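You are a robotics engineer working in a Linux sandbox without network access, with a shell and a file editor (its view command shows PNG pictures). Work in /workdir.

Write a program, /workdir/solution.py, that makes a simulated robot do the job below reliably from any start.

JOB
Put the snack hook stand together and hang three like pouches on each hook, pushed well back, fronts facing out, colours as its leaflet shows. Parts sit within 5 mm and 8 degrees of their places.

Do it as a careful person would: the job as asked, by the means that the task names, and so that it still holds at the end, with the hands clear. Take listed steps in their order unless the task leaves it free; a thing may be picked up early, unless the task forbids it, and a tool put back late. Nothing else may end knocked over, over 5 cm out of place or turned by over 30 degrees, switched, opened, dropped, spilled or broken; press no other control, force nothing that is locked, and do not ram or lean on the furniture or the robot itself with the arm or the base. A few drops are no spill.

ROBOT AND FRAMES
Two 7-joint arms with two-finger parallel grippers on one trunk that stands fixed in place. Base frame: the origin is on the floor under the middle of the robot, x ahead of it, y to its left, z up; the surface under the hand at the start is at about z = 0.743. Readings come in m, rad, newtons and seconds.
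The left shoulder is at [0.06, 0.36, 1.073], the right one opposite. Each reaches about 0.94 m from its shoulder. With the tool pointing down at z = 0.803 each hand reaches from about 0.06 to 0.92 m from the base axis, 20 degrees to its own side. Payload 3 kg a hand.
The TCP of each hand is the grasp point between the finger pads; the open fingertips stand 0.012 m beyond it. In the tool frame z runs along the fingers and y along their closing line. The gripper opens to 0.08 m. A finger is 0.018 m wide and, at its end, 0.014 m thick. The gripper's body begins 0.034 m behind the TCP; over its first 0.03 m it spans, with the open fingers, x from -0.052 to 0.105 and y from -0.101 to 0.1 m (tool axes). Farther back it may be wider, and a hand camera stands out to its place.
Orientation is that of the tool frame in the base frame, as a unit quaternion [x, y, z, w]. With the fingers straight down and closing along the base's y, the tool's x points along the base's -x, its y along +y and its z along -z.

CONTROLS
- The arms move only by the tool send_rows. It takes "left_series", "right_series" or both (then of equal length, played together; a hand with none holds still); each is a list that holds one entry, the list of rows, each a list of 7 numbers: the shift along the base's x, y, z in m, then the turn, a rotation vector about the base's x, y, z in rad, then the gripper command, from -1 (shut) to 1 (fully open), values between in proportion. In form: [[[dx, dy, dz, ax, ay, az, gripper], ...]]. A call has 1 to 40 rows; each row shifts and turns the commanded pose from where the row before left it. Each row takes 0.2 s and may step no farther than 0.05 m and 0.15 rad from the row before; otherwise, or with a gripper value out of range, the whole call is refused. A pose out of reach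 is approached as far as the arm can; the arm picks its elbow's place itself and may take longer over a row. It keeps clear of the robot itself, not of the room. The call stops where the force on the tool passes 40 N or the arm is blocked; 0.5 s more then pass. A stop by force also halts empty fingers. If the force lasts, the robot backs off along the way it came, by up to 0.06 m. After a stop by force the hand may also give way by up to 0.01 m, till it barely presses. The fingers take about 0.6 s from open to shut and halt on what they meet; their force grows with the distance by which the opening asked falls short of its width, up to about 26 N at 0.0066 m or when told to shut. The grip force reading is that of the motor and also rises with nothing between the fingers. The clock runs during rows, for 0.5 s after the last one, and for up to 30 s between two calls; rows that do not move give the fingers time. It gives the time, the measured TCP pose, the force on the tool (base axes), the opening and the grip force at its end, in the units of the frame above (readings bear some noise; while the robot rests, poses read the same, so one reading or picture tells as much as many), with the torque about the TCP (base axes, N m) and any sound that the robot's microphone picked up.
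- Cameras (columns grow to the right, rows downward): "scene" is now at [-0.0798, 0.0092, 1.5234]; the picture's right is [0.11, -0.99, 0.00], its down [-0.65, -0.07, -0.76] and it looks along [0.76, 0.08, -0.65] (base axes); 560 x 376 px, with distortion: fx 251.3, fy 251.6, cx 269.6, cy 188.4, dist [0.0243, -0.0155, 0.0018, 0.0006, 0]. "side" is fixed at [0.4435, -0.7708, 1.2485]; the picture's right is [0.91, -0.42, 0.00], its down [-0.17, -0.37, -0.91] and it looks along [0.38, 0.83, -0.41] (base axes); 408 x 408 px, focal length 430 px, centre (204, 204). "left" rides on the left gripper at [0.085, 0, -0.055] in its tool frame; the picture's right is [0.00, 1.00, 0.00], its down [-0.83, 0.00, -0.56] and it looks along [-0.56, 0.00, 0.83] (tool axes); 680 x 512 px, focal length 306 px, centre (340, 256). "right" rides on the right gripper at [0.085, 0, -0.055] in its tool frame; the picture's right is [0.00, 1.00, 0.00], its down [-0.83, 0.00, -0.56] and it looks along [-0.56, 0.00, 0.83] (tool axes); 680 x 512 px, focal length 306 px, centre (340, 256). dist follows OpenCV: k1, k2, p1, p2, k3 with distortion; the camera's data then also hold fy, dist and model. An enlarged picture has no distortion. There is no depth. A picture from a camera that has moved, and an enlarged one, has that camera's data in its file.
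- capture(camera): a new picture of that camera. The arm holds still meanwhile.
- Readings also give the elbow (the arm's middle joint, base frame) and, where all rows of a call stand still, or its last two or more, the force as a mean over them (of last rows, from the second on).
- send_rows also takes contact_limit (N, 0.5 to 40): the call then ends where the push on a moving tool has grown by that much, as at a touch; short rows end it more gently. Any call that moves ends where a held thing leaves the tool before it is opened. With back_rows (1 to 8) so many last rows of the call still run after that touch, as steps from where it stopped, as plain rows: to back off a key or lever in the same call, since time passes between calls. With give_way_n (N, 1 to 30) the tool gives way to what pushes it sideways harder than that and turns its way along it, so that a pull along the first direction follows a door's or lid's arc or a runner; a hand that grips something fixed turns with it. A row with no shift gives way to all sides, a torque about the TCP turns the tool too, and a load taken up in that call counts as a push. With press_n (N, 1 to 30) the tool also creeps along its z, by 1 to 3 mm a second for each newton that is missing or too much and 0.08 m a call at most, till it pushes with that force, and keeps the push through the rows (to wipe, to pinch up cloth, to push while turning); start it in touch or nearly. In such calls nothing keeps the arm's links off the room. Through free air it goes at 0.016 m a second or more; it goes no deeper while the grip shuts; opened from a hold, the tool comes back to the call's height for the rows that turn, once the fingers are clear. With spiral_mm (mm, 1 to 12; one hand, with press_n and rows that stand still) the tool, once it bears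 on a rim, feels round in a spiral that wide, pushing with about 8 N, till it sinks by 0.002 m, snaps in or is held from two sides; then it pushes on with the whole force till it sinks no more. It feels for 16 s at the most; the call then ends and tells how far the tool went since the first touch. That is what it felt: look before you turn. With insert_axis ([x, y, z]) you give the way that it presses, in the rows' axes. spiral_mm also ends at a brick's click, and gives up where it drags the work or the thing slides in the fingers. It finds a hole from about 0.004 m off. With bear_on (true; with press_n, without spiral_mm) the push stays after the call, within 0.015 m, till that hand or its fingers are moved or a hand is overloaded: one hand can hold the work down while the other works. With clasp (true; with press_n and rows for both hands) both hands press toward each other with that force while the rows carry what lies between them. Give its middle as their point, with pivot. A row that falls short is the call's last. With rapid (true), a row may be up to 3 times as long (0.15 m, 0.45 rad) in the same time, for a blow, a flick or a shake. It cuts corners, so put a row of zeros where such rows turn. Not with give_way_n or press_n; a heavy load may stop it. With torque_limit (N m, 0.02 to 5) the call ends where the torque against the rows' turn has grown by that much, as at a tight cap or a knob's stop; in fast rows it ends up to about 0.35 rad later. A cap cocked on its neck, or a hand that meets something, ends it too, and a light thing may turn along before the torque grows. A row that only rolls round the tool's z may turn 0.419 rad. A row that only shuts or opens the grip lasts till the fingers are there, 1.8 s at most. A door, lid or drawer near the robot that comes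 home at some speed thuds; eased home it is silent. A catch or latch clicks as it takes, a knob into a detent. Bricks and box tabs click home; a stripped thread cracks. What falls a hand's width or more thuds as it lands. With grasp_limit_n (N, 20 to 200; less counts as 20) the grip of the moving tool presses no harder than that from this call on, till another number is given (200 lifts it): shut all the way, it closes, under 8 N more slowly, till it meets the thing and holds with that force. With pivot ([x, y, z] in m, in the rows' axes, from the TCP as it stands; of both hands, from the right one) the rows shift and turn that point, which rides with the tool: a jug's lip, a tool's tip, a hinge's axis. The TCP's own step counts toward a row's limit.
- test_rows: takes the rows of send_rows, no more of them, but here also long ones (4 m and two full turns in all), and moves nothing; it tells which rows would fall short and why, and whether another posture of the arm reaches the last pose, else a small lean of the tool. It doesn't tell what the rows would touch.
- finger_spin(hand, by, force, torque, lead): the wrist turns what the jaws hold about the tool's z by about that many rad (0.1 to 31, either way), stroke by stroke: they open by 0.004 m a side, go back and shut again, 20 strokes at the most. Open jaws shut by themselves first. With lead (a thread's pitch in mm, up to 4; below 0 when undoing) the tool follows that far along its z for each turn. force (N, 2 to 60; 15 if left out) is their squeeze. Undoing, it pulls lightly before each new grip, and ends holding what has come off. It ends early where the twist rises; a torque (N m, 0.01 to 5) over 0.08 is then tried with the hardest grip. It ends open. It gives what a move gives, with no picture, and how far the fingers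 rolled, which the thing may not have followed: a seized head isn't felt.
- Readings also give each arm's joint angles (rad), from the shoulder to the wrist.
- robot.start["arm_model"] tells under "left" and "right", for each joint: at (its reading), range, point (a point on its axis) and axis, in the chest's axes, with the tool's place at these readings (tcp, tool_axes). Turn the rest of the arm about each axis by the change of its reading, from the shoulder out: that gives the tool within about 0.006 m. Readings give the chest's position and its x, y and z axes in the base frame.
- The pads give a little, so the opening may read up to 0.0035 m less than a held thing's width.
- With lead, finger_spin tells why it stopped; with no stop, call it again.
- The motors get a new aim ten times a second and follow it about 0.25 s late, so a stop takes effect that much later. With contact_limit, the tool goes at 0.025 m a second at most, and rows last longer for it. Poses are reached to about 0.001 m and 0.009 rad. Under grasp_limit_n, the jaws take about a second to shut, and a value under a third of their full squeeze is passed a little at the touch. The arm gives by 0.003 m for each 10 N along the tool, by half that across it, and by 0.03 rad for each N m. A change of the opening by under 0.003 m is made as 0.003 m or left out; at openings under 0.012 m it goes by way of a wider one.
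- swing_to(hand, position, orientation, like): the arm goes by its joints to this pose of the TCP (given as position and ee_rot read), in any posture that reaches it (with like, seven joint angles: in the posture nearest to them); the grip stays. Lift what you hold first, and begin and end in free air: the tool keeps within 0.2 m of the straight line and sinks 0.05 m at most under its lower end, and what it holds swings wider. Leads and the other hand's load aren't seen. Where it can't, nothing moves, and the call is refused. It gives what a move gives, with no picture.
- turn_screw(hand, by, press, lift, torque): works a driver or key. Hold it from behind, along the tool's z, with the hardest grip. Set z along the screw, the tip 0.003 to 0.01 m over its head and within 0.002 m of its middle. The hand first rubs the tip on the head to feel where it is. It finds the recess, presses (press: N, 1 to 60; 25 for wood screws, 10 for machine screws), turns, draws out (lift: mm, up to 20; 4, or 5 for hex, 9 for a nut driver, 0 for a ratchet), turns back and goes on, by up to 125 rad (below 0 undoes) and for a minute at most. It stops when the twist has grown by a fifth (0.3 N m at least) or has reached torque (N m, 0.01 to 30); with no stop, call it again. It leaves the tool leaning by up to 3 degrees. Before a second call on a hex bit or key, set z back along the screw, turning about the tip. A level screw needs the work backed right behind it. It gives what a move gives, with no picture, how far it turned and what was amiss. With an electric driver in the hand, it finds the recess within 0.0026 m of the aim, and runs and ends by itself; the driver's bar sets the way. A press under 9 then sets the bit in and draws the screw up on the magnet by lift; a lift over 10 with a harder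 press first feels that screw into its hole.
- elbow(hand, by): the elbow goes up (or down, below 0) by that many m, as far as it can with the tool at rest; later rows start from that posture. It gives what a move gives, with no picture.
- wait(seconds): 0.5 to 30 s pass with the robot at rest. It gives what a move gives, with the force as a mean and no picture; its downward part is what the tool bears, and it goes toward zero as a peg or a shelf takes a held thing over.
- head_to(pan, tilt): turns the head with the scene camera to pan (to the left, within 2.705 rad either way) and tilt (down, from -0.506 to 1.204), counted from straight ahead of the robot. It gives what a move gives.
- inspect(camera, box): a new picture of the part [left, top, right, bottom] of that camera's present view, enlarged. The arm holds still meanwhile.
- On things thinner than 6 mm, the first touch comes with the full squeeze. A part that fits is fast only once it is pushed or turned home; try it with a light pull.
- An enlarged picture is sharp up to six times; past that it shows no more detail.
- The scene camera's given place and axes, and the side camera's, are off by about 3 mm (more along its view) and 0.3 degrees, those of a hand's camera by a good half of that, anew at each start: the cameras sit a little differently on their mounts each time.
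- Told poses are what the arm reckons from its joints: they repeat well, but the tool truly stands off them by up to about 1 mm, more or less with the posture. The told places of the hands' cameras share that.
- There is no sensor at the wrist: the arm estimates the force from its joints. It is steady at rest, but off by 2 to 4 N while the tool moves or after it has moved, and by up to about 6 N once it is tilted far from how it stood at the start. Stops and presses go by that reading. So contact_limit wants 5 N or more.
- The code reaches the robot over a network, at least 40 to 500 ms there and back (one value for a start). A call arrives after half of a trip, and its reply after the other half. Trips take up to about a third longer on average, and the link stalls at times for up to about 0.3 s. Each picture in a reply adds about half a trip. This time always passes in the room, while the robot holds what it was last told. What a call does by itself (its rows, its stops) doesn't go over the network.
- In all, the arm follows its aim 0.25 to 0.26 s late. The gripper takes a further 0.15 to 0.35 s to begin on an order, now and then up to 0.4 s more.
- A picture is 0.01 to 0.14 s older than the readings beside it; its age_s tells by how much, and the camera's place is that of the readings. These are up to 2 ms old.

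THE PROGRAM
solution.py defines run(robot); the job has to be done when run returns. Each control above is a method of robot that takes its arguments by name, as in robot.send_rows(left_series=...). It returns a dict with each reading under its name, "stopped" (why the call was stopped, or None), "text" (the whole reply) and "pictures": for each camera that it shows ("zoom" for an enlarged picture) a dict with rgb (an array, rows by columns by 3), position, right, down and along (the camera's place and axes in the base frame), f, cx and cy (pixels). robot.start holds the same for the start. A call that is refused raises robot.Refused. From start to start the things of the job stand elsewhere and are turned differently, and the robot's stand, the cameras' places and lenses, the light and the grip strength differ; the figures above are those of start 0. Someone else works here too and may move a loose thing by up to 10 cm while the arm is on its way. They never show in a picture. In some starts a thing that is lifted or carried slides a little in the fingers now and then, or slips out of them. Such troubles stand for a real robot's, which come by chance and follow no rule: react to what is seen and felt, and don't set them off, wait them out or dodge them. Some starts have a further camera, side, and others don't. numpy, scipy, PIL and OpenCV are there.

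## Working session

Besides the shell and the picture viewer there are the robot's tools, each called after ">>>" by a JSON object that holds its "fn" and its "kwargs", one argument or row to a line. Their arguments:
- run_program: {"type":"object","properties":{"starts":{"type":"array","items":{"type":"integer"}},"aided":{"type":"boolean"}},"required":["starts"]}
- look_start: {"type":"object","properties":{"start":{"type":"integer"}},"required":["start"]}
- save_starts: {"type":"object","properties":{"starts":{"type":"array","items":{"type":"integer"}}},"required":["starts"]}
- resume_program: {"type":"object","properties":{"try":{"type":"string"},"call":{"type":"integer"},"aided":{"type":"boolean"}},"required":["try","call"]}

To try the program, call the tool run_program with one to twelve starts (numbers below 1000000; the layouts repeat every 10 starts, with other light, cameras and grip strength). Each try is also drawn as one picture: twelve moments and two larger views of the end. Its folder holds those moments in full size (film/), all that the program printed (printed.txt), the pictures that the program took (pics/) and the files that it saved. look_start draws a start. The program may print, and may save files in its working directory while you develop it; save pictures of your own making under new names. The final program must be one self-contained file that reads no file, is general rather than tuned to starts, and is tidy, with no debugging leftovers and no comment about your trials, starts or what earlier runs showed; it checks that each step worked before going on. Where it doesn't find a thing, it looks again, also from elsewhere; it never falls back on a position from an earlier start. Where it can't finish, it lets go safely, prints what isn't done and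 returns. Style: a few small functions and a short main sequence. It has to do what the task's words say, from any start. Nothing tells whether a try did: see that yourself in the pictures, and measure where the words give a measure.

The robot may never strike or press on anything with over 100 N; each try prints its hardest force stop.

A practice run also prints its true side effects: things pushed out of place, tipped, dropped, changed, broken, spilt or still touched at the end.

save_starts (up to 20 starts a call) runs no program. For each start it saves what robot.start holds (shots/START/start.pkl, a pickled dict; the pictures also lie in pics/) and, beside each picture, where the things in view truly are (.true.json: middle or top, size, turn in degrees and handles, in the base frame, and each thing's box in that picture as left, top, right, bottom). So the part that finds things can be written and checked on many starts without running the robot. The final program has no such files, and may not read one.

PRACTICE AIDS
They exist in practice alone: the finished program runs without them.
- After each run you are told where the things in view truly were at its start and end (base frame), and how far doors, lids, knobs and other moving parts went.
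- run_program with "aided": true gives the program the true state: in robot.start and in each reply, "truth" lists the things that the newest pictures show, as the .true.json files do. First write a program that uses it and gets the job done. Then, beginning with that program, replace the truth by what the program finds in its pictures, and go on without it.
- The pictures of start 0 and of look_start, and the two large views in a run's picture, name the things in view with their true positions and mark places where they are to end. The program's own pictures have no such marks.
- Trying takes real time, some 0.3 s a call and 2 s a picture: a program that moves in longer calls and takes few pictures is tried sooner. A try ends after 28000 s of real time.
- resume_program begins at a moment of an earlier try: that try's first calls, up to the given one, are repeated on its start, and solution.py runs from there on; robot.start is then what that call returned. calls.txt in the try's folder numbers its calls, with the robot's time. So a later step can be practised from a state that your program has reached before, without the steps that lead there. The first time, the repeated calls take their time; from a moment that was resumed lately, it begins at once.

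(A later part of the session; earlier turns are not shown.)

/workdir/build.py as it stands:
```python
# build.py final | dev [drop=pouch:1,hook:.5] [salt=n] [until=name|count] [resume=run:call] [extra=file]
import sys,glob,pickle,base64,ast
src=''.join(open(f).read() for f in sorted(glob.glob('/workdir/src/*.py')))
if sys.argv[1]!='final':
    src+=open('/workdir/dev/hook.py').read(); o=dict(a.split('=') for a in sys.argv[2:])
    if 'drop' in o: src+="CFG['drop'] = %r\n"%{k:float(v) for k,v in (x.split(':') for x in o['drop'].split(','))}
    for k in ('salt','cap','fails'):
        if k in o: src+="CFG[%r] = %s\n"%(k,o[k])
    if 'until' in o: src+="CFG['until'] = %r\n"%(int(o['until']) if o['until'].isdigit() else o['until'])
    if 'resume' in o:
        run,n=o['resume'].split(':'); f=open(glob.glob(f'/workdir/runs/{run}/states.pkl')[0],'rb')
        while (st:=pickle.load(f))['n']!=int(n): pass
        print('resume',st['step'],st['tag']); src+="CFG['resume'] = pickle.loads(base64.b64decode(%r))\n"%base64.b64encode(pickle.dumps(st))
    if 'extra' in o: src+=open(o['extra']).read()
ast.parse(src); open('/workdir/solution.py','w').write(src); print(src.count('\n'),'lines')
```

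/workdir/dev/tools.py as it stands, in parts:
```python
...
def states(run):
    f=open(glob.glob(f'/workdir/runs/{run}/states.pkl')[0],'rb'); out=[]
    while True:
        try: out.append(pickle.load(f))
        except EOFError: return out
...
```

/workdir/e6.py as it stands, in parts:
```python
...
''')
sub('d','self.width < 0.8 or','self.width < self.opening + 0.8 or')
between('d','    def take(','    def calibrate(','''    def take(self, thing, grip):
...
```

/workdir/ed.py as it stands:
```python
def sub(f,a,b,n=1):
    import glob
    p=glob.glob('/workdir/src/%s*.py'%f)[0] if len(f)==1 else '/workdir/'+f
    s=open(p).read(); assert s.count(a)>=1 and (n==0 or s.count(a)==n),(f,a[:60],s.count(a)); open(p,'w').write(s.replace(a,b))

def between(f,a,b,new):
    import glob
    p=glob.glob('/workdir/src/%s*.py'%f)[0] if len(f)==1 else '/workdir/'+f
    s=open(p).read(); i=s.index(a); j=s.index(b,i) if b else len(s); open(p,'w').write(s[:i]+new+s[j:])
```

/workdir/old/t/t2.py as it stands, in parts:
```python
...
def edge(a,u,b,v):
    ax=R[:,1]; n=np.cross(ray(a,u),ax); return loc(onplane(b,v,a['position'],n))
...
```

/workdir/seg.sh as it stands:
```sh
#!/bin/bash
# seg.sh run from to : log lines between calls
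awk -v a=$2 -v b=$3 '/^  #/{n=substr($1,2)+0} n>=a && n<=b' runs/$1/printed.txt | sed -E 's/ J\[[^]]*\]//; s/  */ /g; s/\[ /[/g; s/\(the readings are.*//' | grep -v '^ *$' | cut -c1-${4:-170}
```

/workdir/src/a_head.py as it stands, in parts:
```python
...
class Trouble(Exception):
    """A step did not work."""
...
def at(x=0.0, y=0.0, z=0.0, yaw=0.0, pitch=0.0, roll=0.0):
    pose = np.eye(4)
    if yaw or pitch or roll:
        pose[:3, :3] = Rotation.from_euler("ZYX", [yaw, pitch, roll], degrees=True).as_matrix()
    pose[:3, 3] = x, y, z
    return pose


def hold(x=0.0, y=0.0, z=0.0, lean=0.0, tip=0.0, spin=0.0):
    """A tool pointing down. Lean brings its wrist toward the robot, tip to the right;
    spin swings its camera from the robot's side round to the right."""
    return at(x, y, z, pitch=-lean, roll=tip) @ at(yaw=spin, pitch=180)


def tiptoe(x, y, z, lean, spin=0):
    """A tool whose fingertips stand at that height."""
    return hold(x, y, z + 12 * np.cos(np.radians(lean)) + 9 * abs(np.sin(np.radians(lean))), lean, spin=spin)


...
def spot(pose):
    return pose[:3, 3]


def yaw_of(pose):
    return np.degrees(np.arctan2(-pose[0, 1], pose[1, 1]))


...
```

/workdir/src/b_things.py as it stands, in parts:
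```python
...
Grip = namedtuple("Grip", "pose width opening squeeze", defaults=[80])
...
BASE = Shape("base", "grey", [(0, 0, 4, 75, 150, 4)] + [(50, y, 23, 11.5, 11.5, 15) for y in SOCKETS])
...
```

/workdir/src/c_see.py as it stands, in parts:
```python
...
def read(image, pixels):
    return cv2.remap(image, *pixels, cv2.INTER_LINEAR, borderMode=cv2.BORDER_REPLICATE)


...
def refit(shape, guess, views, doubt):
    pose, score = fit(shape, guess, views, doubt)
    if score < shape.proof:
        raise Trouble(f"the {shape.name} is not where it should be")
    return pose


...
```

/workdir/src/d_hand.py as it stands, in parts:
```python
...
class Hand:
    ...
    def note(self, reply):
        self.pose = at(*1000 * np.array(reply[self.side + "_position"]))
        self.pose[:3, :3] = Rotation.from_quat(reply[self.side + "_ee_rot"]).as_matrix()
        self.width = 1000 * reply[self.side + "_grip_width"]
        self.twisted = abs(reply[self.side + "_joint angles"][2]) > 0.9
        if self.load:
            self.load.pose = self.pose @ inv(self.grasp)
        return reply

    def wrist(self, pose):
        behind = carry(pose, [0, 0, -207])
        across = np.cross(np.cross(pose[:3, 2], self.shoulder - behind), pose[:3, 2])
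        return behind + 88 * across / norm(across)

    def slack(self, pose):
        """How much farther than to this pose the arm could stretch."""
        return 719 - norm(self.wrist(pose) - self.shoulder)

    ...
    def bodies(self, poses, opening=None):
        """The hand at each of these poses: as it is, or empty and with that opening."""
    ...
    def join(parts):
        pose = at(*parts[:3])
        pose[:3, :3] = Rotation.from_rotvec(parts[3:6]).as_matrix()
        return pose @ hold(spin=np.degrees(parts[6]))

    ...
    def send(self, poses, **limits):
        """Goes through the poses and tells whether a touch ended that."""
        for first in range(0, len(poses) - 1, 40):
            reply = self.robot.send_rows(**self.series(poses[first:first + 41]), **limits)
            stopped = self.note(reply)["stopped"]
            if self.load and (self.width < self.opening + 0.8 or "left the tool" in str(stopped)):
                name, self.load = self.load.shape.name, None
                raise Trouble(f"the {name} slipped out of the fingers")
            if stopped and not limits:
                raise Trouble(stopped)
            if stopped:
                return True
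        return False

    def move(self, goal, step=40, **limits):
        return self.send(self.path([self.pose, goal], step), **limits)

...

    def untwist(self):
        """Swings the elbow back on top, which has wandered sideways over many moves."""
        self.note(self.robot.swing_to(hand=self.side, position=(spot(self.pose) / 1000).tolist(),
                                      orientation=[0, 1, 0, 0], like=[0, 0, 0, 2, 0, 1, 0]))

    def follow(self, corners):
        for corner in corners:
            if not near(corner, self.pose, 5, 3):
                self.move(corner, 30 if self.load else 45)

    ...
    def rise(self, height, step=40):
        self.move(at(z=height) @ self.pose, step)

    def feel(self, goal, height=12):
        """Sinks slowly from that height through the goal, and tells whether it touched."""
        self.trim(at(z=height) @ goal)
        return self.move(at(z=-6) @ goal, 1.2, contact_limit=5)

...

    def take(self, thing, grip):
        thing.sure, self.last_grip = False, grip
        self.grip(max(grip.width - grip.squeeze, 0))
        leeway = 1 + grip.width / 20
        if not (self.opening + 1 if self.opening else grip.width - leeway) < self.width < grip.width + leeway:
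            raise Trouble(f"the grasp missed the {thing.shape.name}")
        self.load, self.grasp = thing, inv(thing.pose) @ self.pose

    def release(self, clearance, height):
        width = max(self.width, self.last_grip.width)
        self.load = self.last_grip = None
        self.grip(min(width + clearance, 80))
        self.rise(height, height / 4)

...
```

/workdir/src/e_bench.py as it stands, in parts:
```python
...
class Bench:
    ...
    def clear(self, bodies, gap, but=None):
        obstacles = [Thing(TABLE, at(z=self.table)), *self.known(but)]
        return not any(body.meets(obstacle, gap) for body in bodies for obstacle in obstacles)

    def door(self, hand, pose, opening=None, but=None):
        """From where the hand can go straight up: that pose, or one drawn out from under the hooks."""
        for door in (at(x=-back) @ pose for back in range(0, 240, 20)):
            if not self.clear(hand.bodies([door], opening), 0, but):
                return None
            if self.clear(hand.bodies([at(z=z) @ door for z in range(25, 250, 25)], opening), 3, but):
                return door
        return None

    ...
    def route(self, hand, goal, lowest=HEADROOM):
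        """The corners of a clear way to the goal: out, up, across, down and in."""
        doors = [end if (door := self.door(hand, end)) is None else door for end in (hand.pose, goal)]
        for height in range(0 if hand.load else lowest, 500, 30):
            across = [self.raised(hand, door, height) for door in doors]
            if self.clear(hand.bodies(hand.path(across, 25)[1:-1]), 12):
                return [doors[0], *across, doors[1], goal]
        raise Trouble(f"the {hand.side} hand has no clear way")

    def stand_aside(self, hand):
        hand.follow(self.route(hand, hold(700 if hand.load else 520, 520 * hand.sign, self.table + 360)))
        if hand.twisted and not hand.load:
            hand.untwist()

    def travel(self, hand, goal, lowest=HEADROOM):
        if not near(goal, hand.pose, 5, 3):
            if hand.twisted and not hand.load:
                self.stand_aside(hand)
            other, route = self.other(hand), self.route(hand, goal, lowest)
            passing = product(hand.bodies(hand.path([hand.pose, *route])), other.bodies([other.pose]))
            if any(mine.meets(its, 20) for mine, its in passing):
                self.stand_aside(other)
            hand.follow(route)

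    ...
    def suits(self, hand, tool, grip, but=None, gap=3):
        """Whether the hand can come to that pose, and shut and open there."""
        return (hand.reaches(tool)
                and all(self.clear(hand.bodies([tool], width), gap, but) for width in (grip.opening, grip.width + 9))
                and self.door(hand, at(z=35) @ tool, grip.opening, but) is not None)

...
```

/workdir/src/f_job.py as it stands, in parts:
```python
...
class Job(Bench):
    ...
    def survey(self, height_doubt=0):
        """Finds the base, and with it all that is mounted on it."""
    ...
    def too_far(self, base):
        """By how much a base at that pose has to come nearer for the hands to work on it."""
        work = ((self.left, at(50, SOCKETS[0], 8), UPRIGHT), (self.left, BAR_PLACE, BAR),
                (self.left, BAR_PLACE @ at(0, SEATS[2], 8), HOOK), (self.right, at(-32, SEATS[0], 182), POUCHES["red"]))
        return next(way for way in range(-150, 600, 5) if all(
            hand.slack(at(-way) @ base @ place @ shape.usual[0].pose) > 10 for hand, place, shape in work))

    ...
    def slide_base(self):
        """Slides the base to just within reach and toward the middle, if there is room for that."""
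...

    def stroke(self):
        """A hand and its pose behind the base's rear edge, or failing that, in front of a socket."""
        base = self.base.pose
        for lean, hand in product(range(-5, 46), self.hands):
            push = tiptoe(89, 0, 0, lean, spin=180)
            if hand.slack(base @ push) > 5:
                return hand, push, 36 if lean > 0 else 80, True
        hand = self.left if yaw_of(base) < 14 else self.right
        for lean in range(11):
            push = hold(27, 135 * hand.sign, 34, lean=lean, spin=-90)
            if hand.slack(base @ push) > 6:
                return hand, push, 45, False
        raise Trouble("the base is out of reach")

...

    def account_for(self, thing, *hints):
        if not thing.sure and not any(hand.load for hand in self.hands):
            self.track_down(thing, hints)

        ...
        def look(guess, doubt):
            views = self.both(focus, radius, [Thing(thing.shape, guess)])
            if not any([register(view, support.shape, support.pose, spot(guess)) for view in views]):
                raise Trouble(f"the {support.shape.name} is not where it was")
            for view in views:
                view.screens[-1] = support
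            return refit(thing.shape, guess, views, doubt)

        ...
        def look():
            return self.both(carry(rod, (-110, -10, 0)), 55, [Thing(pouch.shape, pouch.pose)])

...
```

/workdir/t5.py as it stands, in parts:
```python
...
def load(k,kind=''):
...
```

```bash
cd /workdir && ./seg.sh 040_start115 539 552 200 | grep -v RANK; ./seg.sh 040_start115 616 628 200 | grep -v RANK;  ./seg.sh 040_start115 679 692 200 | grep -v RANK; ./seg.sh 040_start115 715 728 200 | grep -v RANK; ./seg.sh 040_start115 754 765 200 | grep -v RANK
```

```text
 #540 958s L make_ready/shift/grip n3 p[519.7 520.7 1091.7] F[-1.7 -0.1 1.8] w79.9 
 #541 964s L make_ready/shift/travel n26 p[553.8 -101.2 1015.7] F[-2.3 2.1 1.5] w79.9 
 #542 965s L make_ready/shift/travel n6 p[552.6 -100.9 777.4] F[-2.7 2.3 1. ] w79.9 
 #543 966s L make_ready/shift/trim n1 p[552.4 -100.5 776. ] F[-2.8 -0.9 0.4] w79.9 
 #544 967s L make_ready/shift/trim n1 p[552.6 -101.3 776.2] F[-1.2 -0.7 0.2] w79.9 
 #545 968s L make_ready/shift/trim n1 p[552.7 -101.3 776.3] F[-1.4 1.4 -0.2] w79.9 
 #546 972s L fetch/make_ready/shift n18 p[580. -94.1 754.2] F[-2.5 2.5 0.9] w79.9 
 #547 975s L fetch/make_ready/shift n8 p[579.5 -93.8 748.7] F[-1.1 0.7 0.8] w79.9 STOP touch 
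 #548 976s L make_ready/shift/rise n1 p[579.4 -93.3 749.8] F[-1.8 0.4 -0.5] w79.9 
 #549 977s L shift/take/grip n3 p[579.4 -93.4 749.8] F[-1.8 0.4 -0.6] w48.6 STOP !!stopped in row 3 (left hand): the held thing left the tool; the commanded pose is now the measured one 
Trouble with pouch 3 yellow 0: stopped in row 3 (left hand): the held thing left the tool; the commanded pose is now the measured one
Regroup #549
 #550 979s L free_fingers/release/grip n3 p[579.4 -93.3 749.8] F[-1.8 0.4 -0.5] w76.2 
 #551 981s L free_fingers/release/rise n5 p[579.4 -93.1 785.4] F[-0.9 0.7 -1.8] w76.2 
 #552 982s L survey/overlook/travel n6 p[579.7 -93. 1016.3] F[-2.7 0.7 1.1] w76.2 
 #617 1145s R make_ready/shift/travel n14 p[569.2 66.4 1018.2] F[1.6 -0.4 0.2] w79.6 
 #618 1147s R make_ready/shift/travel n6 p[569.6 67. 788.4] F[1.3 -1.1 3.6] w79.6 
 #619 1148s R make_ready/shift/travel n1 p[589.2 66.7 790.4] F[1.6 -1.7 1.2] w79.6 
 #620 1148s R make_ready/shift/trim n1 p[590.3 66.5 789.3] F[1.6 -0.2 3.2] w79.6 
 #621 1150s R make_ready/shift/trim n1 p[589.3 66.9 789. ] F[1.7 0.8 2.1] w79.6 
 #622 1150s R make_ready/shift/trim n1 p[589.2 66.9 788.8] F[1.2 -0.2 3.1] w79.6 
 #623 1155s R fetch/make_ready/shift n18 p[586. 66.6 755.4] F[3.1 -0.5 4.7] w79.6 
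 #624 1157s R fetch/make_ready/shift n10 p[586.2 67.4 748.9] F[-0.3 0.4 3. ] w79.2 STOP touch 
 #625 1158s R make_ready/shift/rise n1 p[586.1 67.5 750.3] F[0.9 0.3 1.3] w79.6 
 #626 1160s R shift/take/grip n3 p[586.1 67.6 750.2] F[0.9 0.1 1.2] w53.0 
Trouble with pouch 3 yellow 0: the grasp missed the yellow pouch
Failed pouch 3 yellow 0
 #627 1162s R free_fingers/release/grip n3 p[586.1 67.6 750.3] F[0.8 0.2 1.4] w76.2 
 #628 1164s R free_fingers/release/rise n5 p[585.7 67.2 785. ] F[3.3 0.3 1.5] w76.2 
== pouch 4 green 0 #628 1164s
 #680 1268s L make_ready/shift/grip n3 p[519.5 519.3 1091.8] F[-1.4 0.4 -0.7] w23.5 
 #681 1272s L make_ready/shift/travel n14 p[650.5 195.4 1017.4] F[-2.3 1. 0.5] w23.5 
 #682 1273s L make_ready/shift/travel n4 p[652.1 195.9 865. ] F[-2.1 0. 0.1] w23.5 
 #683 1274s L make_ready/shift/trim n1 p[651.9 195.7 864.7] F[-1.7 1. 0.3] w23.5 
 #684 1278s L fetch/make_ready/shift n18 p[653.4 184.3 830.2] F[-0.3 1.2 0.9] w23.5 
 #685 1280s L fetch/make_ready/shift n8 p[654.2 184.8 821.2] F[-0.1 0.3 1.7] w23.5 
 #686 1282s L shift/take/grip n3 p[653.4 184.7 821.5] F[-4.6 1.4 1.7] w3.7 
Trouble with pouch 4 green 0: the grasp missed the green pouch
Regroup #686
 #687 1284s L free_fingers/release/grip n3 p[654.4 184.9 821.5] F[-0.1 0.5 1. ] w13.6 
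 #688 1286s L free_fingers/release/rise n5 p[654. 185.7 856.1] F[-1.8 0.9 -0.2] w13.6 
 #689 1286s L survey/overlook/travel n1 p[614.1 185.7 856.1] F[0. 0.3 0.4] w13.6 
 #690 1288s L survey/overlook/travel n4 p[614.5 186.2 1017. ] F[0.4 0.6 -0.2] w13.6 
 #691 1291s L survey/overlook/travel n14 p[573.3 330. 1091.7] F[-1.9 0.4 -1.5] w13.6 
 #692 1293s R survey/overlook/travel n7 p[574.9 -229.3 1091.2] F[2.1 -3. 1. ] w11.9 
FIT 141 survey base 0.76 at [743.9 101.1 732.1 4.4 0. 0. ] d [-0. -0. 0. -0. 0. 0.] err[-2.3 -1.8 0.1 0.4 0. 0. ] tilt 0
 #716 1364s R make_ready/shift/grip n3 p[520.1 -520.1 1091.2] F[3.9 1.1 2. ] w79.9 
 #717 1368s R make_ready/shift/travel n16 p[549.5 175.3 1017.8] F[2.6 1.3 2.1] w79.9 
 #718 1370s R make_ready/shift/travel n6 p[550.4 172.8 783.8] F[3.5 0.8 0.6] w79.9 
 #719 1371s R make_ready/shift/trim n1 p[550.4 173. 783.7] F[3. 1.6 -0.1] w79.9 
 #720 1372s R make_ready/shift/trim n1 p[550. 174. 785.1] F[2.9 0.8 -1. ] w79.9 
 #721 1373s R make_ready/shift/trim n1 p[549.2 174.1 783.9] F[1.9 0. -0.3] w79.9 
 #722 1377s R fetch/make_ready/shift n18 p[569.7 179.2 754.9] F[3.6 -1.8 0.8] w79.9 
 #723 1379s R fetch/make_ready/shift n9 p[568.8 179.2 748.7] F[2.3 1.4 2.7] w79.6 STOP touch 
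 #724 1380s R make_ready/shift/rise n1 p[568.9 179.2 749.6] F[1.8 -0.2 1.3] w79.9 
 #725 1382s R shift/take/grip n3 p[569.1 179.1 749.6] F[1.9 -0.6 1.1] w52.7 
Trouble with pouch 4 green 0: the grasp missed the green pouch
Regroup #725
 #726 1384s R free_fingers/release/grip n3 p[569.1 179.1 749.6] F[1.8 -0.2 1.1] w75.5 
 #727 1385s R free_fingers/release/rise n5 p[569.2 178.8 785.2] F[1.3 0.4 -0.4] w75.5 
 #728 1388s L survey/overlook/travel n5 p[574.1 331.7 1090.9] F[-0.2 0.3 -0.2] w79.6 
 #755 1462s L make_ready/shift/travel n8 p[606.5 194.7 1016.2] F[0.2 -0.4 -1.3] w79.6 
 #756 1464s L make_ready/shift/travel n6 p[607.8 193. 787.9] F[-1. -0.3 -1.1] w79.6 
 #757 1465s L make_ready/shift/trim n1 p[606.2 193.8 788.8] F[-0.2 -0.5 1.1] w79.6 
 #758 1466s L make_ready/shift/trim n1 p[607.7 193.9 789. ] F[-0.6 0.8 0.8] w79.6 
 #759 1467s L make_ready/shift/trim n1 p[606.3 194. 787.8] F[-0.8 1.7 -0.5] w79.6 
 #760 1471s L fetch/make_ready/shift n18 p[606.8 190.2 754.5] F[-1.4 -0.4 -0.3] w79.6 
 #761 1473s L fetch/make_ready/shift n10 p[606.7 190.6 750.5] F[-0.6 0.6 -0.6] w79.6 STOP touch 
 #762 1474s L make_ready/shift/rise n1 p[606.4 191.2 751.6] F[-0.9 2.6 -2. ] w79.6 
 #763 1476s L shift/take/grip n3 p[606.4 191. 751.7] F[-0.8 2.5 -1.7] w49.0 STOP !!stopped in row 3 (left hand): the held thing left the tool; the commanded pose is now the measured one 
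Trouble with pouch 4 green 0: stopped in row 3 (left hand): the held thing left the tool; the commanded pose is now the measured one
Failed pouch 4 green 0
 #764 1478s L free_fingers/release/grip n3 p[606.3 190.9 751.6] F[-0.8 2.6 -1.9] w75.8 
 #765 1479s L free_fingers/release/rise n5 p[606. 191.1 786.4] F[-2. 0.5 1. ] w75.8 
== pouch 5 yellow 0 #765 1479s
```

```bash
cd /workdir && for r in runs/0{28,29,30,31,32,33,34,35,36,37,38,39,40}_*; do awk -v r=$r '/^Plan #/{pl=$0} /shift\/take\/grip/{ if (pl ~ /pouch/ && pl ~ /w66/) {match(pl,/tool [0-9]+/); t=substr(pl,RSTART,RLENGTH); match($0,/ w[0-9.]+/); w=substr($0,RSTART,RLENGTH); printf "%s %s%s%s; ", (c++? "":r), t, w, ($0 ~ /left the tool/ ? " LEFT":"")}} END{if(c) print ""}' $r/printed.txt; done
```

```text
runs/030_start50 tool 52 w46.8;  tool 46 w45.5;  tool 3 w45.4; 
runs/030_start54 tool 51 w42.6;  tool 2 w42.6;  tool 17 w42.2;  tool 3 w41.3; 
runs/030_start58 tool 5 w44.5; 
runs/033_start70 tool 45 w53.8; 
runs/033_start71 tool 45 w53.4;  tool 2 w53.0;  tool 2 w53.2;  tool 9 w53.4;  tool 3 w53.6;  tool 9 w53.7;  tool 3 w53.6;  tool 3 w53.9;  tool 3 w53.4;  tool 3 w53.4;  tool 3 w53.6;  tool 3 w54.1;  tool 3 w53.4;  tool 3 w53.4;  tool 3 w53.4;  tool 3 w53.4;  tool 3 w53.4;  tool 3 w53.6;  tool 3 w53.9;  tool 9 w53.4;  tool 9 w53.4;  tool 9 w53.9;  tool 3 w53.4;  tool 3 w53.4;  tool 3 w53.4;  tool 46 w53.9; 
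runs/034_start83 tool 6 w54.0;  tool 4 w54.0;  tool 51 w53.6; 
runs/037_start92 tool 30 w54.5; 
runs/037_start94 tool 5 w53.3;  tool 5 w53.3;  tool 3 w53.3;  tool 6 w53.3;  tool 11 w53.3;  tool 12 w53.3;  tool 3 w53.3;  tool 3 w53.3;  tool 51 w53.3; 
runs/037_start97 tool 28 w53.3; 
runs/037_start99 tool 51 w53.5;  tool 46 w53.2; 
runs/039_start102 tool 3 w53.5;  tool 50 w53.8; 
runs/040_start112 tool 2 w53.6;  tool 6 w53.1;  tool 4 w53.9;  tool 5 w53.8;  tool 5 w53.8;  tool 5 w53.6;  tool 51 w53.5;  tool 45 w53.6;  tool 0 w53.9;  tool 46 w53.8; 
runs/040_start114 tool 34 w58.7;  tool 7 w53.8;  tool 3 w54.0;  tool 6 w54.4;  tool 33 w54.2;  tool 4 w54.5;  tool 52 w54.0; 
runs/040_start115 tool 52 w48.6 LEFT;  tool 12 w53.4;  tool 5 w53.0;  tool 33 w52.7;  tool 7 w49.0 LEFT;  tool 48 w53.7 LEFT;  tool 32 w53.0 LEFT;  tool 51 w53.0; 
runs/040_start118 tool 44 w53.5;  tool 7 w53.7;  tool 51 w53.5; 
runs/040_start119 tool 43 w51.9;  tool 27 w53.4;  tool 8 w53.4;  tool 30 w53.4;  tool 0 w53.4;  tool 31 w53.7;  tool 1 w53.4;  tool 51 w53.1;  tool 3 w53.7;  tool 3 w53.7;  tool 46 w53.1; 
```

```bash
cd /workdir && ls old old/* | head -40; grep -n -i "socket" old/src_021/*.py | cut -c1-170 | head; python - <<'E'
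import json,glob
for s in range(10):
    for f in glob.glob(f'/workdir/shots/{s}/pics/*scene*.true.json'):
        d=json.load(open(f)); T=d if isinstance(d,list) else d.get('things',d)
        for t in T:
            if 'base' in t['name']: print(s,[round(1000*c) for c in t['centre']],round(t['yaw']+90))
E
grep -l "rake_base" runs/0[2-4]*/printed.txt | wc -l; ls runs/040_start115
```

```text
old:
src_014
src_021
src_029
src_030
src_032
src_034
src_037
t

old/src_014:
a_head.py
b_see.py
c_hand.py
d_job.py

old/src_021:
a_head.py
b_see.py
c_hand.py
d_job.py

old/src_029:
a_head.py
b_things.py
c_see.py
d_hand.py
e_bench.py
f_job.py

old/src_030:
a_head.py
b_things.py
c_see.py
d_hand.py
e_bench.py
f_job.py

old/src_032:
a_head.py
old/src_021/b_see.py:47:SOCKETS = (-135, 135)
old/src_021/b_see.py:49:BASE = Shape("base", "grey", [(0, 0, 4, 75, 150, 4)] + [(50, y, 23, 11.5, 11.5, 15) for y in SOCKETS])
old/src_021/b_see.py:51:POSTS = Shape("pair of uprights", "black", [(50, y, 123, 8, 8, 85) for y in SOCKETS])
old/src_021/b_see.py:53:            + [(0, y, 13.75, 11.5, 11.5, 13.75) for y in SOCKETS]
old/src_021/d_job.py:89:        return min(self.left.slack(base @ at(50, SOCKETS[0], 50) @ UPRIGHT_HOLD),
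old/src_021/d_job.py:282:        yield "the right upright", partial(self.mount_upright, SOCKETS[0])
old/src_021/d_job.py:284:        yield "the left upright", partial(self.mount_upright, SOCKETS[1])
0 [741, 129, 762] -1
1 [783, 34, 751] -3
2 [719, 16, 749] 1
3 [815, 141, 756] 8
4 [808, 138, 757] 0
5 [751, 128, 756] 6
6 [772, 27, 751] -2
7 [713, 61, 750] 17
8 [793, -21, 763] 8
9 [781, 2, 755] -8
16
calls.txt
film
film.png
fits.pkl
pics
printed.txt
solution.py
states.pkl
```

```bash
cd /workdir && grep -n "rake_bar" runs/040_start113/printed.txt | head -3 | cut -c1-200; awk '/rake_bar/{f=1} f' runs/040_start113/printed.txt | grep "^  #" | grep " L " | sed -E 's/ F\[[^]]*\]//; s/  */ /g' | cut -c1-170 | sed -n 10,40p
```

```text
157:  #144 197s L rake_bar/fetch/travel n11 p[900.3 411.6 954.1] F[-0.5  1.  -2.2] w16.0 J[-0.1  0.9  0.1  1.3  1.9  0.1 -2. ]  
158:  #145 200s L attempt/bring_bar_near/rake_bar n11 p[898.8 413.8 902.8] F[ 0.3  0.2 -0.5] w16.0 J[-0.   0.9  0.   1.2  2.1  0.2 -2.2]  
159:  #146 204s L attempt/bring_bar_near/rake_bar n17 p[819.  426.8 902.6] F[-0.5 -0.2 -2.7] w16.0 J[-0.1  0.7 -0.   1.6  2.4  0.3 -2.5]  
 #156 216s L mount/seat/trim n3 p[705.3 276.9 980.9] w16.0 J[ 0.2 0.6 -0. 1.5 2.9 -0.6 -2.6] !!REACH row 1 (row 1: joint 5, 6 at its end (1 is at the shoulder); short by 
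 #157 217s L mount/seat/trim n3 p[708.2 277.4 979. ] w16.0 J[ 0.2 0.6 -0. 1.5 2.9 -0.6 -2.6] !!REACH row 1 (row 1: joint 5, 6 at its end (1 is at the shoulder); short by 
 #158 218s L mount/seat/trim n3 p[709.8 277.3 977.1] w16.0 J[ 0.2 0.6 -0. 1.5 2.9 -0.6 -2.6] !!REACH row 1 (row 1: joint 5, 6 at its end (1 is at the shoulder); short by 
 #159 218s L survey/overlook/travel n5 p[708.1 277.7 978.3] w16.0 J[ 0.2 0.6 -0. 1.5 2.9 -0.6 -2.6] !!REACH row 1 (row 1: joint 5, 6 at its end (1 is at the shoulder); sh
 #160 219s L survey/overlook/travel n5 p[706.8 278.9 979.8] w16.0 J[ 0.2 0.6 -0. 1.5 2.9 -0.6 -2.6] !!REACH row 1 (row 1: joint 5, 6 at its end (1 is at the shoulder); sh
 #161 220s L survey/overlook/travel n5 p[705.1 280. 980.6] w16.0 J[ 0.2 0.6 0. 1.5 2.9 -0.6 -2.6] !!REACH row 1 (row 1: joint 5, 6 at its end (1 is at the shoulder); shor
 #165 224s L mount/fetch/travel n1 p[703. 278.8 979.6] w16.0 J[ 0.2 0.6 -0. 1.5 2.8 -0.6 -2.6] !!REACH row 1 (row 1: joint 5, 6 at its end (1 is at the shoulder); short b
 #166 225s L mount/fetch/travel n1 p[701.6 277.1 978.8] w16.0 J[ 0.2 0.6 0. 1.5 2.9 -0.6 -2.6] !!REACH row 1 (row 1: joint 5, 6 at its end (1 is at the shoulder); short b
 #167 226s L mount/fetch/travel n1 p[700.1 275.9 978. ] w16.0 J[ 0.2 0.6 0. 1.5 2.8 -0.6 -2.6] !!REACH row 1 (row 1: joint 5, 6 at its end (1 is at the shoulder); short b
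 #169 229s L mount_upright/mount/seat n3 p[702.8 275.2 976.8] w16.0 J[ 0.2 0.6 0. 1.5 2.8 -0.6 -2.6] !!REACH row 1 (row 1: joint 5, 6 at its end (1 is at the shoulder); s
 #172 230s L mount/seat/trim n3 p[705.8 275.2 975.9] w16.0 J[ 0.2 0.6 0. 1.5 2.8 -0.6 -2.6] !!REACH row 1 (row 1: joint 5, 6 at its end (1 is at the shoulder); short by 0
 #173 231s L mount/seat/trim n3 p[708.1 274.6 975.1] w16.0 J[ 0.2 0.6 0. 1.5 2.8 -0.6 -2.6] !!REACH row 1 (row 1: joint 5, 6 at its end (1 is at the shoulder); short by 0
 #174 232s L mount/seat/trim n3 p[709.9 274.1 974.5] w16.0 J[ 0.2 0.6 0. 1.5 2.8 -0.6 -2.6] !!REACH row 1 (row 1: joint 5, 6 at its end (1 is at the shoulder); short by 0
 #175 233s L survey/overlook/travel n5 p[708.7 275.9 974.9] w16.0 J[ 0.2 0.6 0. 1.5 2.8 -0.6 -2.6] !!REACH row 1 (row 1: joint 5, 6 at its end (1 is at the shoulder); sho
 #176 234s L survey/overlook/travel n5 p[706.8 277. 976. ] w16.0 J[ 0.2 0.6 0. 1.5 2.9 -0.6 -2.6] !!REACH row 1 (row 1: joint 5, 6 at its end (1 is at the shoulder); shor
 #177 234s L survey/overlook/travel n5 p[705. 278. 976.7] w16.0 J[ 0.2 0.6 0. 1.5 2.9 -0.6 -2.6] !!REACH row 1 (row 1: joint 5, 6 at its end (1 is at the shoulder); short
 #181 239s L mount/fetch/travel n1 p[702.8 276.7 977. ] w16.0 J[ 0.2 0.6 0. 1.5 2.8 -0.6 -2.6] !!REACH row 1 (row 1: joint 5, 6 at its end (1 is at the shoulder); short b
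 #182 239s L mount/fetch/travel n1 p[700.8 275.3 976.2] w16.0 J[ 0.2 0.6 0. 1.5 2.8 -0.6 -2.6] !!REACH row 1 (row 1: joint 5, 6 at its end (1 is at the shoulder); short b
 #183 240s L mount/fetch/travel n1 p[700.1 273.8 975.7] w16.0 J[ 0.2 0.6 0. 1.5 2.8 -0.6 -2.6] !!REACH row 1 (row 1: joint 5, 6 at its end (1 is at the shoulder); short b
 #185 244s L mount_upright/mount/seat n3 p[702.2 273.5 974.5] w16.0 J[ 0.2 0.6 0. 1.5 2.8 -0.6 -2.6] !!REACH row 1 (row 1: joint 5, 6 at its end (1 is at the shoulder); s
 #188 245s L mount/seat/trim n3 p[705. 273.7 973.7] w16.0 J[ 0.2 0.6 0. 1.5 2.8 -0.6 -2.6] !!REACH row 1 (row 1: joint 5, 6 at its end (1 is at the shoulder); short by 0.
 #189 246s L mount/seat/trim n3 p[707.6 274.1 972. ] w16.0 J[ 0.2 0.6 0. 1.5 2.8 -0.6 -2.6] !!REACH row 1 (row 1: joint 5, 6 at its end (1 is at the shoulder); short by 0
 #190 247s L mount/seat/trim n3 p[709.9 273.1 971.9] w16.0 J[ 0.2 0.6 0. 1.5 2.8 -0.6 -2.6] !!REACH row 1 (row 1: joint 5, 6 at its end (1 is at the shoulder); short by 0
 #191 248s L survey/overlook/travel n5 p[708. 274.5 972.8] w16.0 J[ 0.2 0.6 0. 1.5 2.8 -0.6 -2.6] !!REACH row 1 (row 1: joint 5, 6 at its end (1 is at the shoulder); shor
 #192 249s L survey/overlook/travel n5 p[706.4 275.7 973.8] w16.0 J[ 0.2 0.6 0. 1.5 2.8 -0.6 -2.6] !!REACH row 1 (row 1: joint 5, 6 at its end (1 is at the shoulder); sho
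 #193 250s L survey/overlook/travel n5 p[704.8 276.6 974.6] w16.0 J[ 0.2 0.6 0. 1.5 2.8 -0.6 -2.6] !!REACH row 1 (row 1: joint 5, 6 at its end (1 is at the shoulder); sho
 #197 255s L mount/fetch/travel n1 p[702.8 275.6 974.5] w16.0 J[ 0.2 0.6 0. 1.5 2.8 -0.6 -2.6] !!REACH row 1 (row 1: joint 5, 6 at its end (1 is at the shoulder); short b
 #198 256s L mount/fetch/travel n1 p[700.9 274.5 974.2] w16.0 J[ 0.2 0.6 0. 1.5 2.8 -0.6 -2.6] !!REACH row 1 (row 1: joint 5, 6 at its end (1 is at the shoulder); short b
 #199 256s L mount/fetch/travel n1 p[699.7 272.5 974.4] w16.0 J[ 0.2 0.6 0. 1.5 2.8 -0.6 -2.6] !!REACH row 1 (row 1: joint 5, 6 at its end (1 is at the shoulder); short b
 #201 260s L mount_upright/mount/seat n3 p[702.6 272.9 973.4] w16.0 J[ 0.2 0.6 0. 1.5 2.8 -0.6 -2.6] !!REACH row 1 (row 1: joint 5, 6 at its end (1 is at the shoulder); s
 #204 262s L mount/seat/trim n3 p[704.6 272. 972.2] w16.0 J[ 0.2 0.6 0. 1.5 2.8 -0.6 -2.6] !!REACH row 1 (row 1: joint 5, 6 at its end (1 is at the shoulder); short by 0.
```

```bash
cd /workdir && head -30 dev/tools.py; cat > t49.py <<'E'
import glob,numpy as np
exec(''.join(open(f).read() for f in sorted(glob.glob('/workdir/src/*.py'))))
def mk(side):
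    h=Hand.__new__(Hand); h.side=side; h.sign=1 if side=='left' else -1; h.shoulder=np.array([60,360*h.sign,1073]); return h
L,R=mk('left'),mk('right')
B=[(741,129,-1),(783,34,-3),(719,16,1),(815,141,8),(808,138,0),(751,128,6),(772,27,-2),(713,61,17),(793,-21,8),(781,2,-8)]
rng=np.random.default_rng(0); c=Counter();N=600
for k in range(N):
    x,y,w=B[k%10]; a=rng.uniform(0,6.283); d=rng.uniform(60,100); b=at(x+d*np.cos(a),y+d*np.sin(a),737,w+rng.uniform(-10,10))
    rear=any(h.slack(b@tiptoe(89,0,0,45,spin=180))>5 for h in (L,R))
    h=L if yaw_of(b)<14 else R
    old=h.slack(b@hold(27,135*h.sign,34,lean=10,spin=-90))>6
    c['norear']+=not rear; c['old']+=not(rear or old)
    for m in (40,50,56):
        ok=[h.slack(b@hold(48,135*h.sign,32,m,spin=180))>6 for h in (L,R)]
        c[m]+=not(rear or any(ok)); c[m,'both']+=not(rear or all(ok))
print({k:round(v/N,3) for k,v in c.items()})
E
python t49.py
```

```text
import os; os.environ["OMP_NUM_THREADS"]=os.environ["OPENBLAS_NUM_THREADS"]="1"
import sys,json,pickle,glob,time,cv2; cv2.setNumThreads(1)
exec(''.join(open(f).read() for f in sorted(glob.glob('/workdir/src/*.py'))))
np.set_printoptions(precision=2,suppress=True,linewidth=170)
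def loadpic(f):
    p=json.load(open(f+'.json')); p['rgb']=cv2.imread(f+'.png')[:,:,::-1].copy(); return p
def toolpose(d,h):
    T=np.eye(4); T[:3,:3]=Rotation.from_quat(d[h+'_ee_rot']).as_matrix(); T[:3,3]=1000*np.array(d[h+'_position']); return T
def six(T): return np.r_[spot(T),Rotation.from_matrix(T[:3,:3]).as_euler('ZYX',degrees=True)]
def draw(view,items,scale=1,crop=None):
    im=np.clip(view.rgb*160,0,255).astype(np.uint8)[:,:,::-1].copy()
    im=cv2.resize(im,None,fx=scale,fy=scale,interpolation=cv2.INTER_CUBIC); U=[]
    for shape,pose,col in items:
        p=shape.outline(0.01,1500,carry(inv(pose),view.eye))[0]; P=carry(pose,p); P=P[view.shows(P)]
        u=view.pixels(P)*scale; U.append(u)
        for x,y in u.astype(int): im[y,x]=col
    if crop:
        U=np.vstack(U)
        if len(U):
            c=(U.min(0)+U.max(0))/2; r=max((U.max(0)-U.min(0))/crop)*1.15/2*np.array(crop)
            a=np.maximum(c-r,0).astype(int); b=(c+r).astype(int); im=im[a[1]:b[1]+1,a[0]:b[0]+1]
        k=min(crop[0]/im.shape[1],crop[1]/im.shape[0]); im=cv2.resize(im,None,fx=k,fy=k,interpolation=cv2.INTER_AREA)
        o=np.zeros((crop[1],crop[0],3),np.uint8); o[:im.shape[0],:im.shape[1]]=im[:crop[1],:crop[0]]; im=o
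    return im
def sheet(ims,cols,out='/workdir/v/a.png'):
    ims=list(ims); ims+=[ims[0]*0]*(-len(ims)%cols)
    cv2.imwrite(out,np.vstack([np.hstack(ims[i:i+cols]) for i in range(0,len(ims),cols)]))
def records(run):
    run=glob.glob(f'/workdir/runs/{run}')[0]; f=open(glob.glob(run+'/**/fits.pkl',recursive=True)[0],'rb'); out=[]
    while True:
{'norear': 0.323, 'old': 0.21, 40: 0.032, (40, 'both'): 0.197, 50: 0.015, (50, 'both'): 0.187, 56: 0.018, (56, 'both'): 0.185}
```

```bash
cd /workdir && cp -r src old/src_040 && python - <<'E'
from ed import *
# wrist flip, soft grips
sub('d','''        self.twisted = abs(reply[self.side + "_joint angles"][2]) > 0.9
''','''        self.joints = reply[self.side + "_joint angles"]
''')
sub('d','''    def wrist(self, pose):''','''    def twisted(self):
        """Whether the forearm has rolled over, or the empty hand's elbow has wandered sideways."""
        return abs(self.joints[4]) > 2.1 or (abs(self.joints[2]) > 0.9 and not self.load)

    def wrist(self, pose):''')
between('d','    def untwist(self):','    def follow','''    def untwist(self, point):
        """Swings the arm into its plain posture, with the tool pointing down at that point."""
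        self.note(self.robot.swing_to(hand=self.side, position=(point / 1000).tolist(),
                                      orientation=[0, 1, 0, 0], like=[0, 0, 0, 2, 0, 1, 0]))

''')
sub('d','self.width < self.opening + 0.8 or','self.width < 0.8 or')
sub('d','''        if not (self.opening + 1 if self.opening else grip.width - leeway) < self.width < grip.width + leeway:''',
'''        if not (self.opening or grip.width) - leeway < self.width < grip.width + leeway:''')
between('e','    def stand_aside','    def travel','''    def stand_aside(self, hand):
        aside = hold(700 if hand.load else 520, 520 * hand.sign, self.table + 360)
        hand.follow(self.route(hand, aside))
        if hand.twisted():
            hand.untwist(spot(aside))

''')
sub('e','if hand.twisted and not hand.load:','if hand.twisted():')
# door
sub('e','def door(self, hand, pose, opening=None, but=None):','def door(self, hand, pose, opening=None, but=None, gap=0):')
sub('e','if not self.clear(hand.bodies([door], opening), 0, but):','if not self.clear(hand.bodies([door], opening), gap, but):')
sub('e','(door := self.door(hand, end)) is None','(door := self.door(hand, end, gap=-6)) is None')
sub('e','and self.door(hand, at(z=35) @ tool, grip.opening, but)','and self.door(hand, at(z=39) @ tool, grip.opening, but)')
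# base
between('f','    def stroke(self):','    def account_for','''    def hover(self, hand, pose):
        """Brings the hand over that pose on the base, and tells where the base is seen from there."""
        self.travel(hand, at(z=70) @ self.base.pose @ pose, 0)
        return refit(BASE, self.base.pose, [hand.look()], (4, 4, 0, 0, 0, 2))

    def rake_base(self):
        """Draws the base a little nearer by its rear edge, if a hand reaches there."""
        for lean, hand in product(range(-5, 46), self.hands):
            push = tiptoe(89, 0, 0, lean, spin=180)
            if hand.slack(self.base.pose @ push) > 5:
                break
        else:
            return False
        base = self.hover(hand, push)
        hand.feel(at(z=2) @ base @ push)
        length = min(36 if lean > 0 else 80, self.too_far(base) + 15)
        goal = base @ at(-length, yaw=np.clip((spot(base)[1] - 60) / 10 - yaw_of(base), -length / 12, length / 12))
        hand.move(at(z=1) @ goal @ inv(base) @ hand.pose, 6)
        hand.move(goal @ at(6, 0, 40) @ push, 12)
        hand.rise(50)
        self.base.pose = refit(BASE, goal @ at(5), [hand.look()], (8, 5, 0, 0, 0, 4))
        return True

    def tug_base(self):
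        """Draws one end of the base a little nearer by its socket, if a hand reaches there."""
        for hand, lean in product(self.hands[::1 if yaw_of(self.base.pose) < 0 else -1], range(20, 51, 5)):
            grip = Grip(hold(48, 135 * hand.sign, 32, lean, spin=180), 23, 80)
            if hand.slack(self.base.pose @ grip.pose) > 6:
                break
        else:
            return False
        base = self.hover(hand, at(-10) @ grip.pose)
        if not hand.move(base @ grip.pose, 5, contact_limit=7):
            hand.shut(grip)
            hand.move(base @ at(-20, yaw=6 * hand.sign) @ grip.pose, 3)
            hand.release(80, 50)
        self.survey()
        return True

    def draw_base_near(self):
        """Brings the base within reach, but keeps it back from the table's edge."""
        if self.too_far(self.base.pose) < -45:
            self.slide_base()
        for moves in range(16):
            if self.too_far(self.base.pose) <= 0:
                return self.survey() if moves else None
            if not (self.slide_base() or self.rake_base() or self.tug_base()):
                break
        raise Trouble("the base stays out of reach")

''')
between('d','    def take(self','        leeway','''    def shut(self, grip):
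        """Shuts the fingers: hard at once, or little by little on something soft."""
        self.last_grip = grip
        for squeeze in [grip.width] if grip.squeeze > grip.width else range(grip.squeeze % 4, grip.squeeze + 1, 4):
            self.grip(grip.width - squeeze)

    def take(self, thing, grip):
        thing.sure = False
        self.shut(grip)
''')
E
python - <<'E'
import pickle
for r in ('040_start111','040_start115','040_start113'):
    f=open(f'/workdir/runs/{r}/states.pkl','rb');o=[]
    while True:
        try: s=pickle.load(f)
        except: break
        if s['tag']!='plan': o.append((s['n'],s['tag'][0],s['step'][:14]))
    print(r,o[-16:])
E
python build.py dev resume=040_start111:51 "until=the right upright"
```

```text
040_start111 [(0, 's', 'finding the ba'), (22, 'r', 'finding the ba'), (41, 's', 'reading the le'), (43, 's', 'finding the pa'), (51, 's', 'drawing the ba'), (83, 'r', 'drawing the ba'), (85, 'r', 'drawing the ba'), (87, 'r', 'drawing the ba')]
040_start115 [(300, 's', 'pouch 1 red 0'), (321, 'r', 'pouch 1 red 0'), (386, 's', 'pouch 2 green '), (405, 'r', 'pouch 2 green '), (498, 's', 'pouch 3 yellow'), (514, 'r', 'pouch 3 yellow'), (549, 'r', 'pouch 3 yellow'), (587, 'r', 'pouch 3 yellow'), (628, 's', 'pouch 4 green '), (653, 'r', 'pouch 4 green '), (686, 'r', 'pouch 4 green '), (725, 'r', 'pouch 4 green '), (765, 's', 'pouch 5 yellow'), (789, 'r', 'pouch 5 yellow'), (828, 'r', 'pouch 5 yellow'), (862, 'r', 'pouch 5 yellow')]
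040_start113 [(0, 's', 'finding the ba'), (23, 's', 'reading the le'), (25, 's', 'finding the pa'), (38, 's', 'drawing the ba'), (101, 's', 'the right upri'), (125, 's', 'bringing the c'), (147, 's', 'the left uprig'), (158, 'r', 'the left uprig'), (174, 'r', 'the left uprig'), (190, 'r', 'the left uprig')]
resume drawing the base within reach step
1563 lines
```

>>> {"fn": "resume_program", "kwargs": {
  "try": "040_start111",
  "call": 51,
  "aided": true
}}

```text
start 111: the program ran to its end; ended at 280 s after 123 calls; force stops 0; side effects: none; picture: runs/041_start111/film.png
truly, at the start (base frame, m): hook stand base middle [0.783, 0.034, 0.754], turned -93.0 degrees; square upright middle [0.74, 0.528, 0.847], turned -64.0 degrees; square upright middle [0.767, 0.474, 0.847], turned -64.0 degrees; cross bar middle [0.923, 0.383, 0.751], turned -68.0 degrees; display hook middle [0.765, 0.353, 0.768], turned -121.0 degrees; pea snack pouch middle [0.745, -0.285, 0.796], turned -101.0 degrees; pea snack pouch middle [0.785, -0.368, 0.796], turned -101.0 degrees; pea snack pouch middle [0.868, -0.236, 0.796], turned -101.0 degrees; display hook middle [0.739, 0.31, 0.768], turned -121.0 degrees; haw sweet pouch middle [0.731, -0.357, 0.796], turned -101.0 degrees; haw sweet pouch middle [0.814, -0.225, 0.796], turned -101.0 degrees; haw sweet pouch middle [0.853, -0.307, 0.796], turned -101.0 degrees; display hook middle [0.713, 0.267, 0.768], turned -121.0 degrees; peanut snack pouch middle [0.76, -0.214, 0.796], turned -101.0 degrees; peanut snack pouch middle [0.799, -0.296, 0.796], turned -101.0 degrees; peanut snack pouch middle [0.839, -0.379, 0.796], turned -101.0 degrees
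truly, at the end (base frame, m): hook stand base middle [0.733, 0.04, 0.754], turned -96.0 degrees; square upright middle [0.74, 0.528, 0.847], turned -64.0 degrees; square upright middle [0.768, -0.099, 0.843], turned -96.0 degrees; cross bar middle [0.923, 0.383, 0.751], turned -68.0 degrees; display hook middle [0.765, 0.353, 0.768], turned -121.0 degrees; pea snack pouch middle [0.745, -0.285, 0.796], turned -101.0 degrees; pea snack pouch middle [0.785, -0.368, 0.796], turned -101.0 degrees; pea snack pouch middle [0.868, -0.236, 0.796], turned -101.0 degrees; display hook middle [0.739, 0.31, 0.768], turned -121.0 degrees; haw sweet pouch middle [0.731, -0.357, 0.796], turned -101.0 degrees; haw sweet pouch middle [0.814, -0.225, 0.796], turned -101.0 degrees; haw sweet pouch middle [0.853, -0.307, 0.796], turned -101.0 degrees; display hook middle [0.713, 0.267, 0.768], turned -121.0 degrees; peanut snack pouch middle [0.76, -0.214, 0.796], turned -101.0 degrees; peanut snack pouch middle [0.799, -0.296, 0.796], turned -101.0 degrees; peanut snack pouch middle [0.839, -0.379, 0.796], turned -101.0 degrees
```

```bash
cd /workdir && grep -E "FIT.*(survey|hover|rake_base|slide_base) base|tug_base|untwist|Trouble|^==" runs/041_start111/printed.txt | sed -E 's/  */ /g; s/\[ /[/g; s/ err.*//' | cut -c1-170; grep -E "FIT.*(survey|rake_base|slide_base) base" runs/040_start111/printed.txt | sed -E 's/  */ /g; s/\[ /[/g; s/ d \[.*//'
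```

```text
== drawing the base within reach #51 0s
FIT 1 slide_base base 0.69 at [848.5 24.9 735.8 -4.1 0. 0. ] d [0.9 2.9 0. 0.3 0. 0. ]
FIT 3 survey base 0.89 at [821. 25.5 735.8 -4.6 0. 0. ] d [0.4 -0.5 0. -0.3 0. 0. ]
FIT 4 slide_base base 0.54 at [821.7 28.5 735.8 -4.6 0. 0. ] d [0.5 3.1 0. -0. 0. 0. ]
FIT 6 survey base 0.87 at [760.3 14.6 735.8 -5.3 0. 0. ] d [0. -0. 0. -0. 0. 0.]
FIT 7 slide_base base 0.69 at [761.3 18.1 735.8 -5.3 0. 0. ] d [0.6 3.6 0. -0.1 0. 0. ]
FIT 9 survey base 0.88 at [731.9 39.8 735.8 -6.1 0. 0. ] d [0. -0.1 0. -0. 0. 0. ]
FIT 11 survey base 0.88 at [731.8 39.7 735.8 -6.2 0. 0. ] d [-0. 0. 0. -0. 0. 0.]
== the right upright #146 237s
FIT 4 survey base 0.94 at [780.3 33.7 739.2 -2.8 0. 0. ]
FIT 6 survey base 0.58 at [854.3 16. 727.2 -4.2 0. 0. ]
FIT 10 survey base 0.91 at [845.2 22.7 739. -4.3 0. 0. ]
FIT 12 survey base 0.85 at [847.4 22.1 735.8 -4.4 0. 0. ]
FIT 25 slide_base base 0.69 at [848.5 25.5 735.8 -4.1 0. 0. ]
FIT 27 survey base 0.83 at [849. -12. 735.8 -0.1 0. 0. ]
FIT 29 survey base 0.79 at [848.4 -12.3 735.8 -0.1 0. 0. ]
FIT 31 survey base 0.78 at [848.3 -12.3 735.8 -0.2 0. 0. ]
FIT 33 survey base 0.79 at [848.4 -12.3 735.8 -0.1 0. 0. ]
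```

```bash
cd /workdir && ./seg.sh 040_start111 60 78 230 | grep -vE "RANK|trim n"; grep -nE "^ *7[0-4]\b" runs/040_start111/calls.txt | cut -c1-250; python build.py dev resume=040_start111:83 "until=drawing the base within reach"
```

```text
 #61 86s L draw_base_near/slide_base/feel n31 p[755.4 194.3 747.3] F[-0.3 0.7 0.1] w80.0 STOP touch 
 #62 87s L draw_base_near/slide_base/rise n1 p[755.5 194.2 749.5] F[-0.3 0.3 -0.1] w80.0 
 #66 91s R draw_base_near/slide_base/feel n31 p[729.6 -138.2 778.3] F[0.2 -0.7 -0.6] w80.0 STOP touch 
 #67 92s R draw_base_near/slide_base/rise n1 p[729.8 -138. 780.5] F[-0.3 1.5 -2. ] w80.0 
 #68 99s L attempt/draw_base_near/slide_base n37 p[723.9 137.6 754.9] F[6.9 17.8 -2.1] w80.0 
 #72 104s L slide_base/slide_with/rise n4 p[722.4 142.7 803. ] F[-0.5 -3.8 2.2] w80.0 
 #76 109s R slide_base/slide_with/rise n4 p[706.4 -87.7 825.5] F[1.9 0.4 -2.2] w80.0 
 #77 110s R overlook/travel/stand_aside n5 p[706.7 -87.9 1021.4] F[-0.1 0.7 -0.6] w80.0 
 #78 113s R overlook/travel/stand_aside n12 p[519.6 -520.6 1094.7] F[0.3 0.5 0.3] w80.0 
70:70 102.0 s send_rows
71:71 102.8 s send_rows
72:72 104.2 s send_rows
73:73 105.4 s send_rows
74:74 106.6 s send_rows
resume drawing the base within reach regroup
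1563 lines
```

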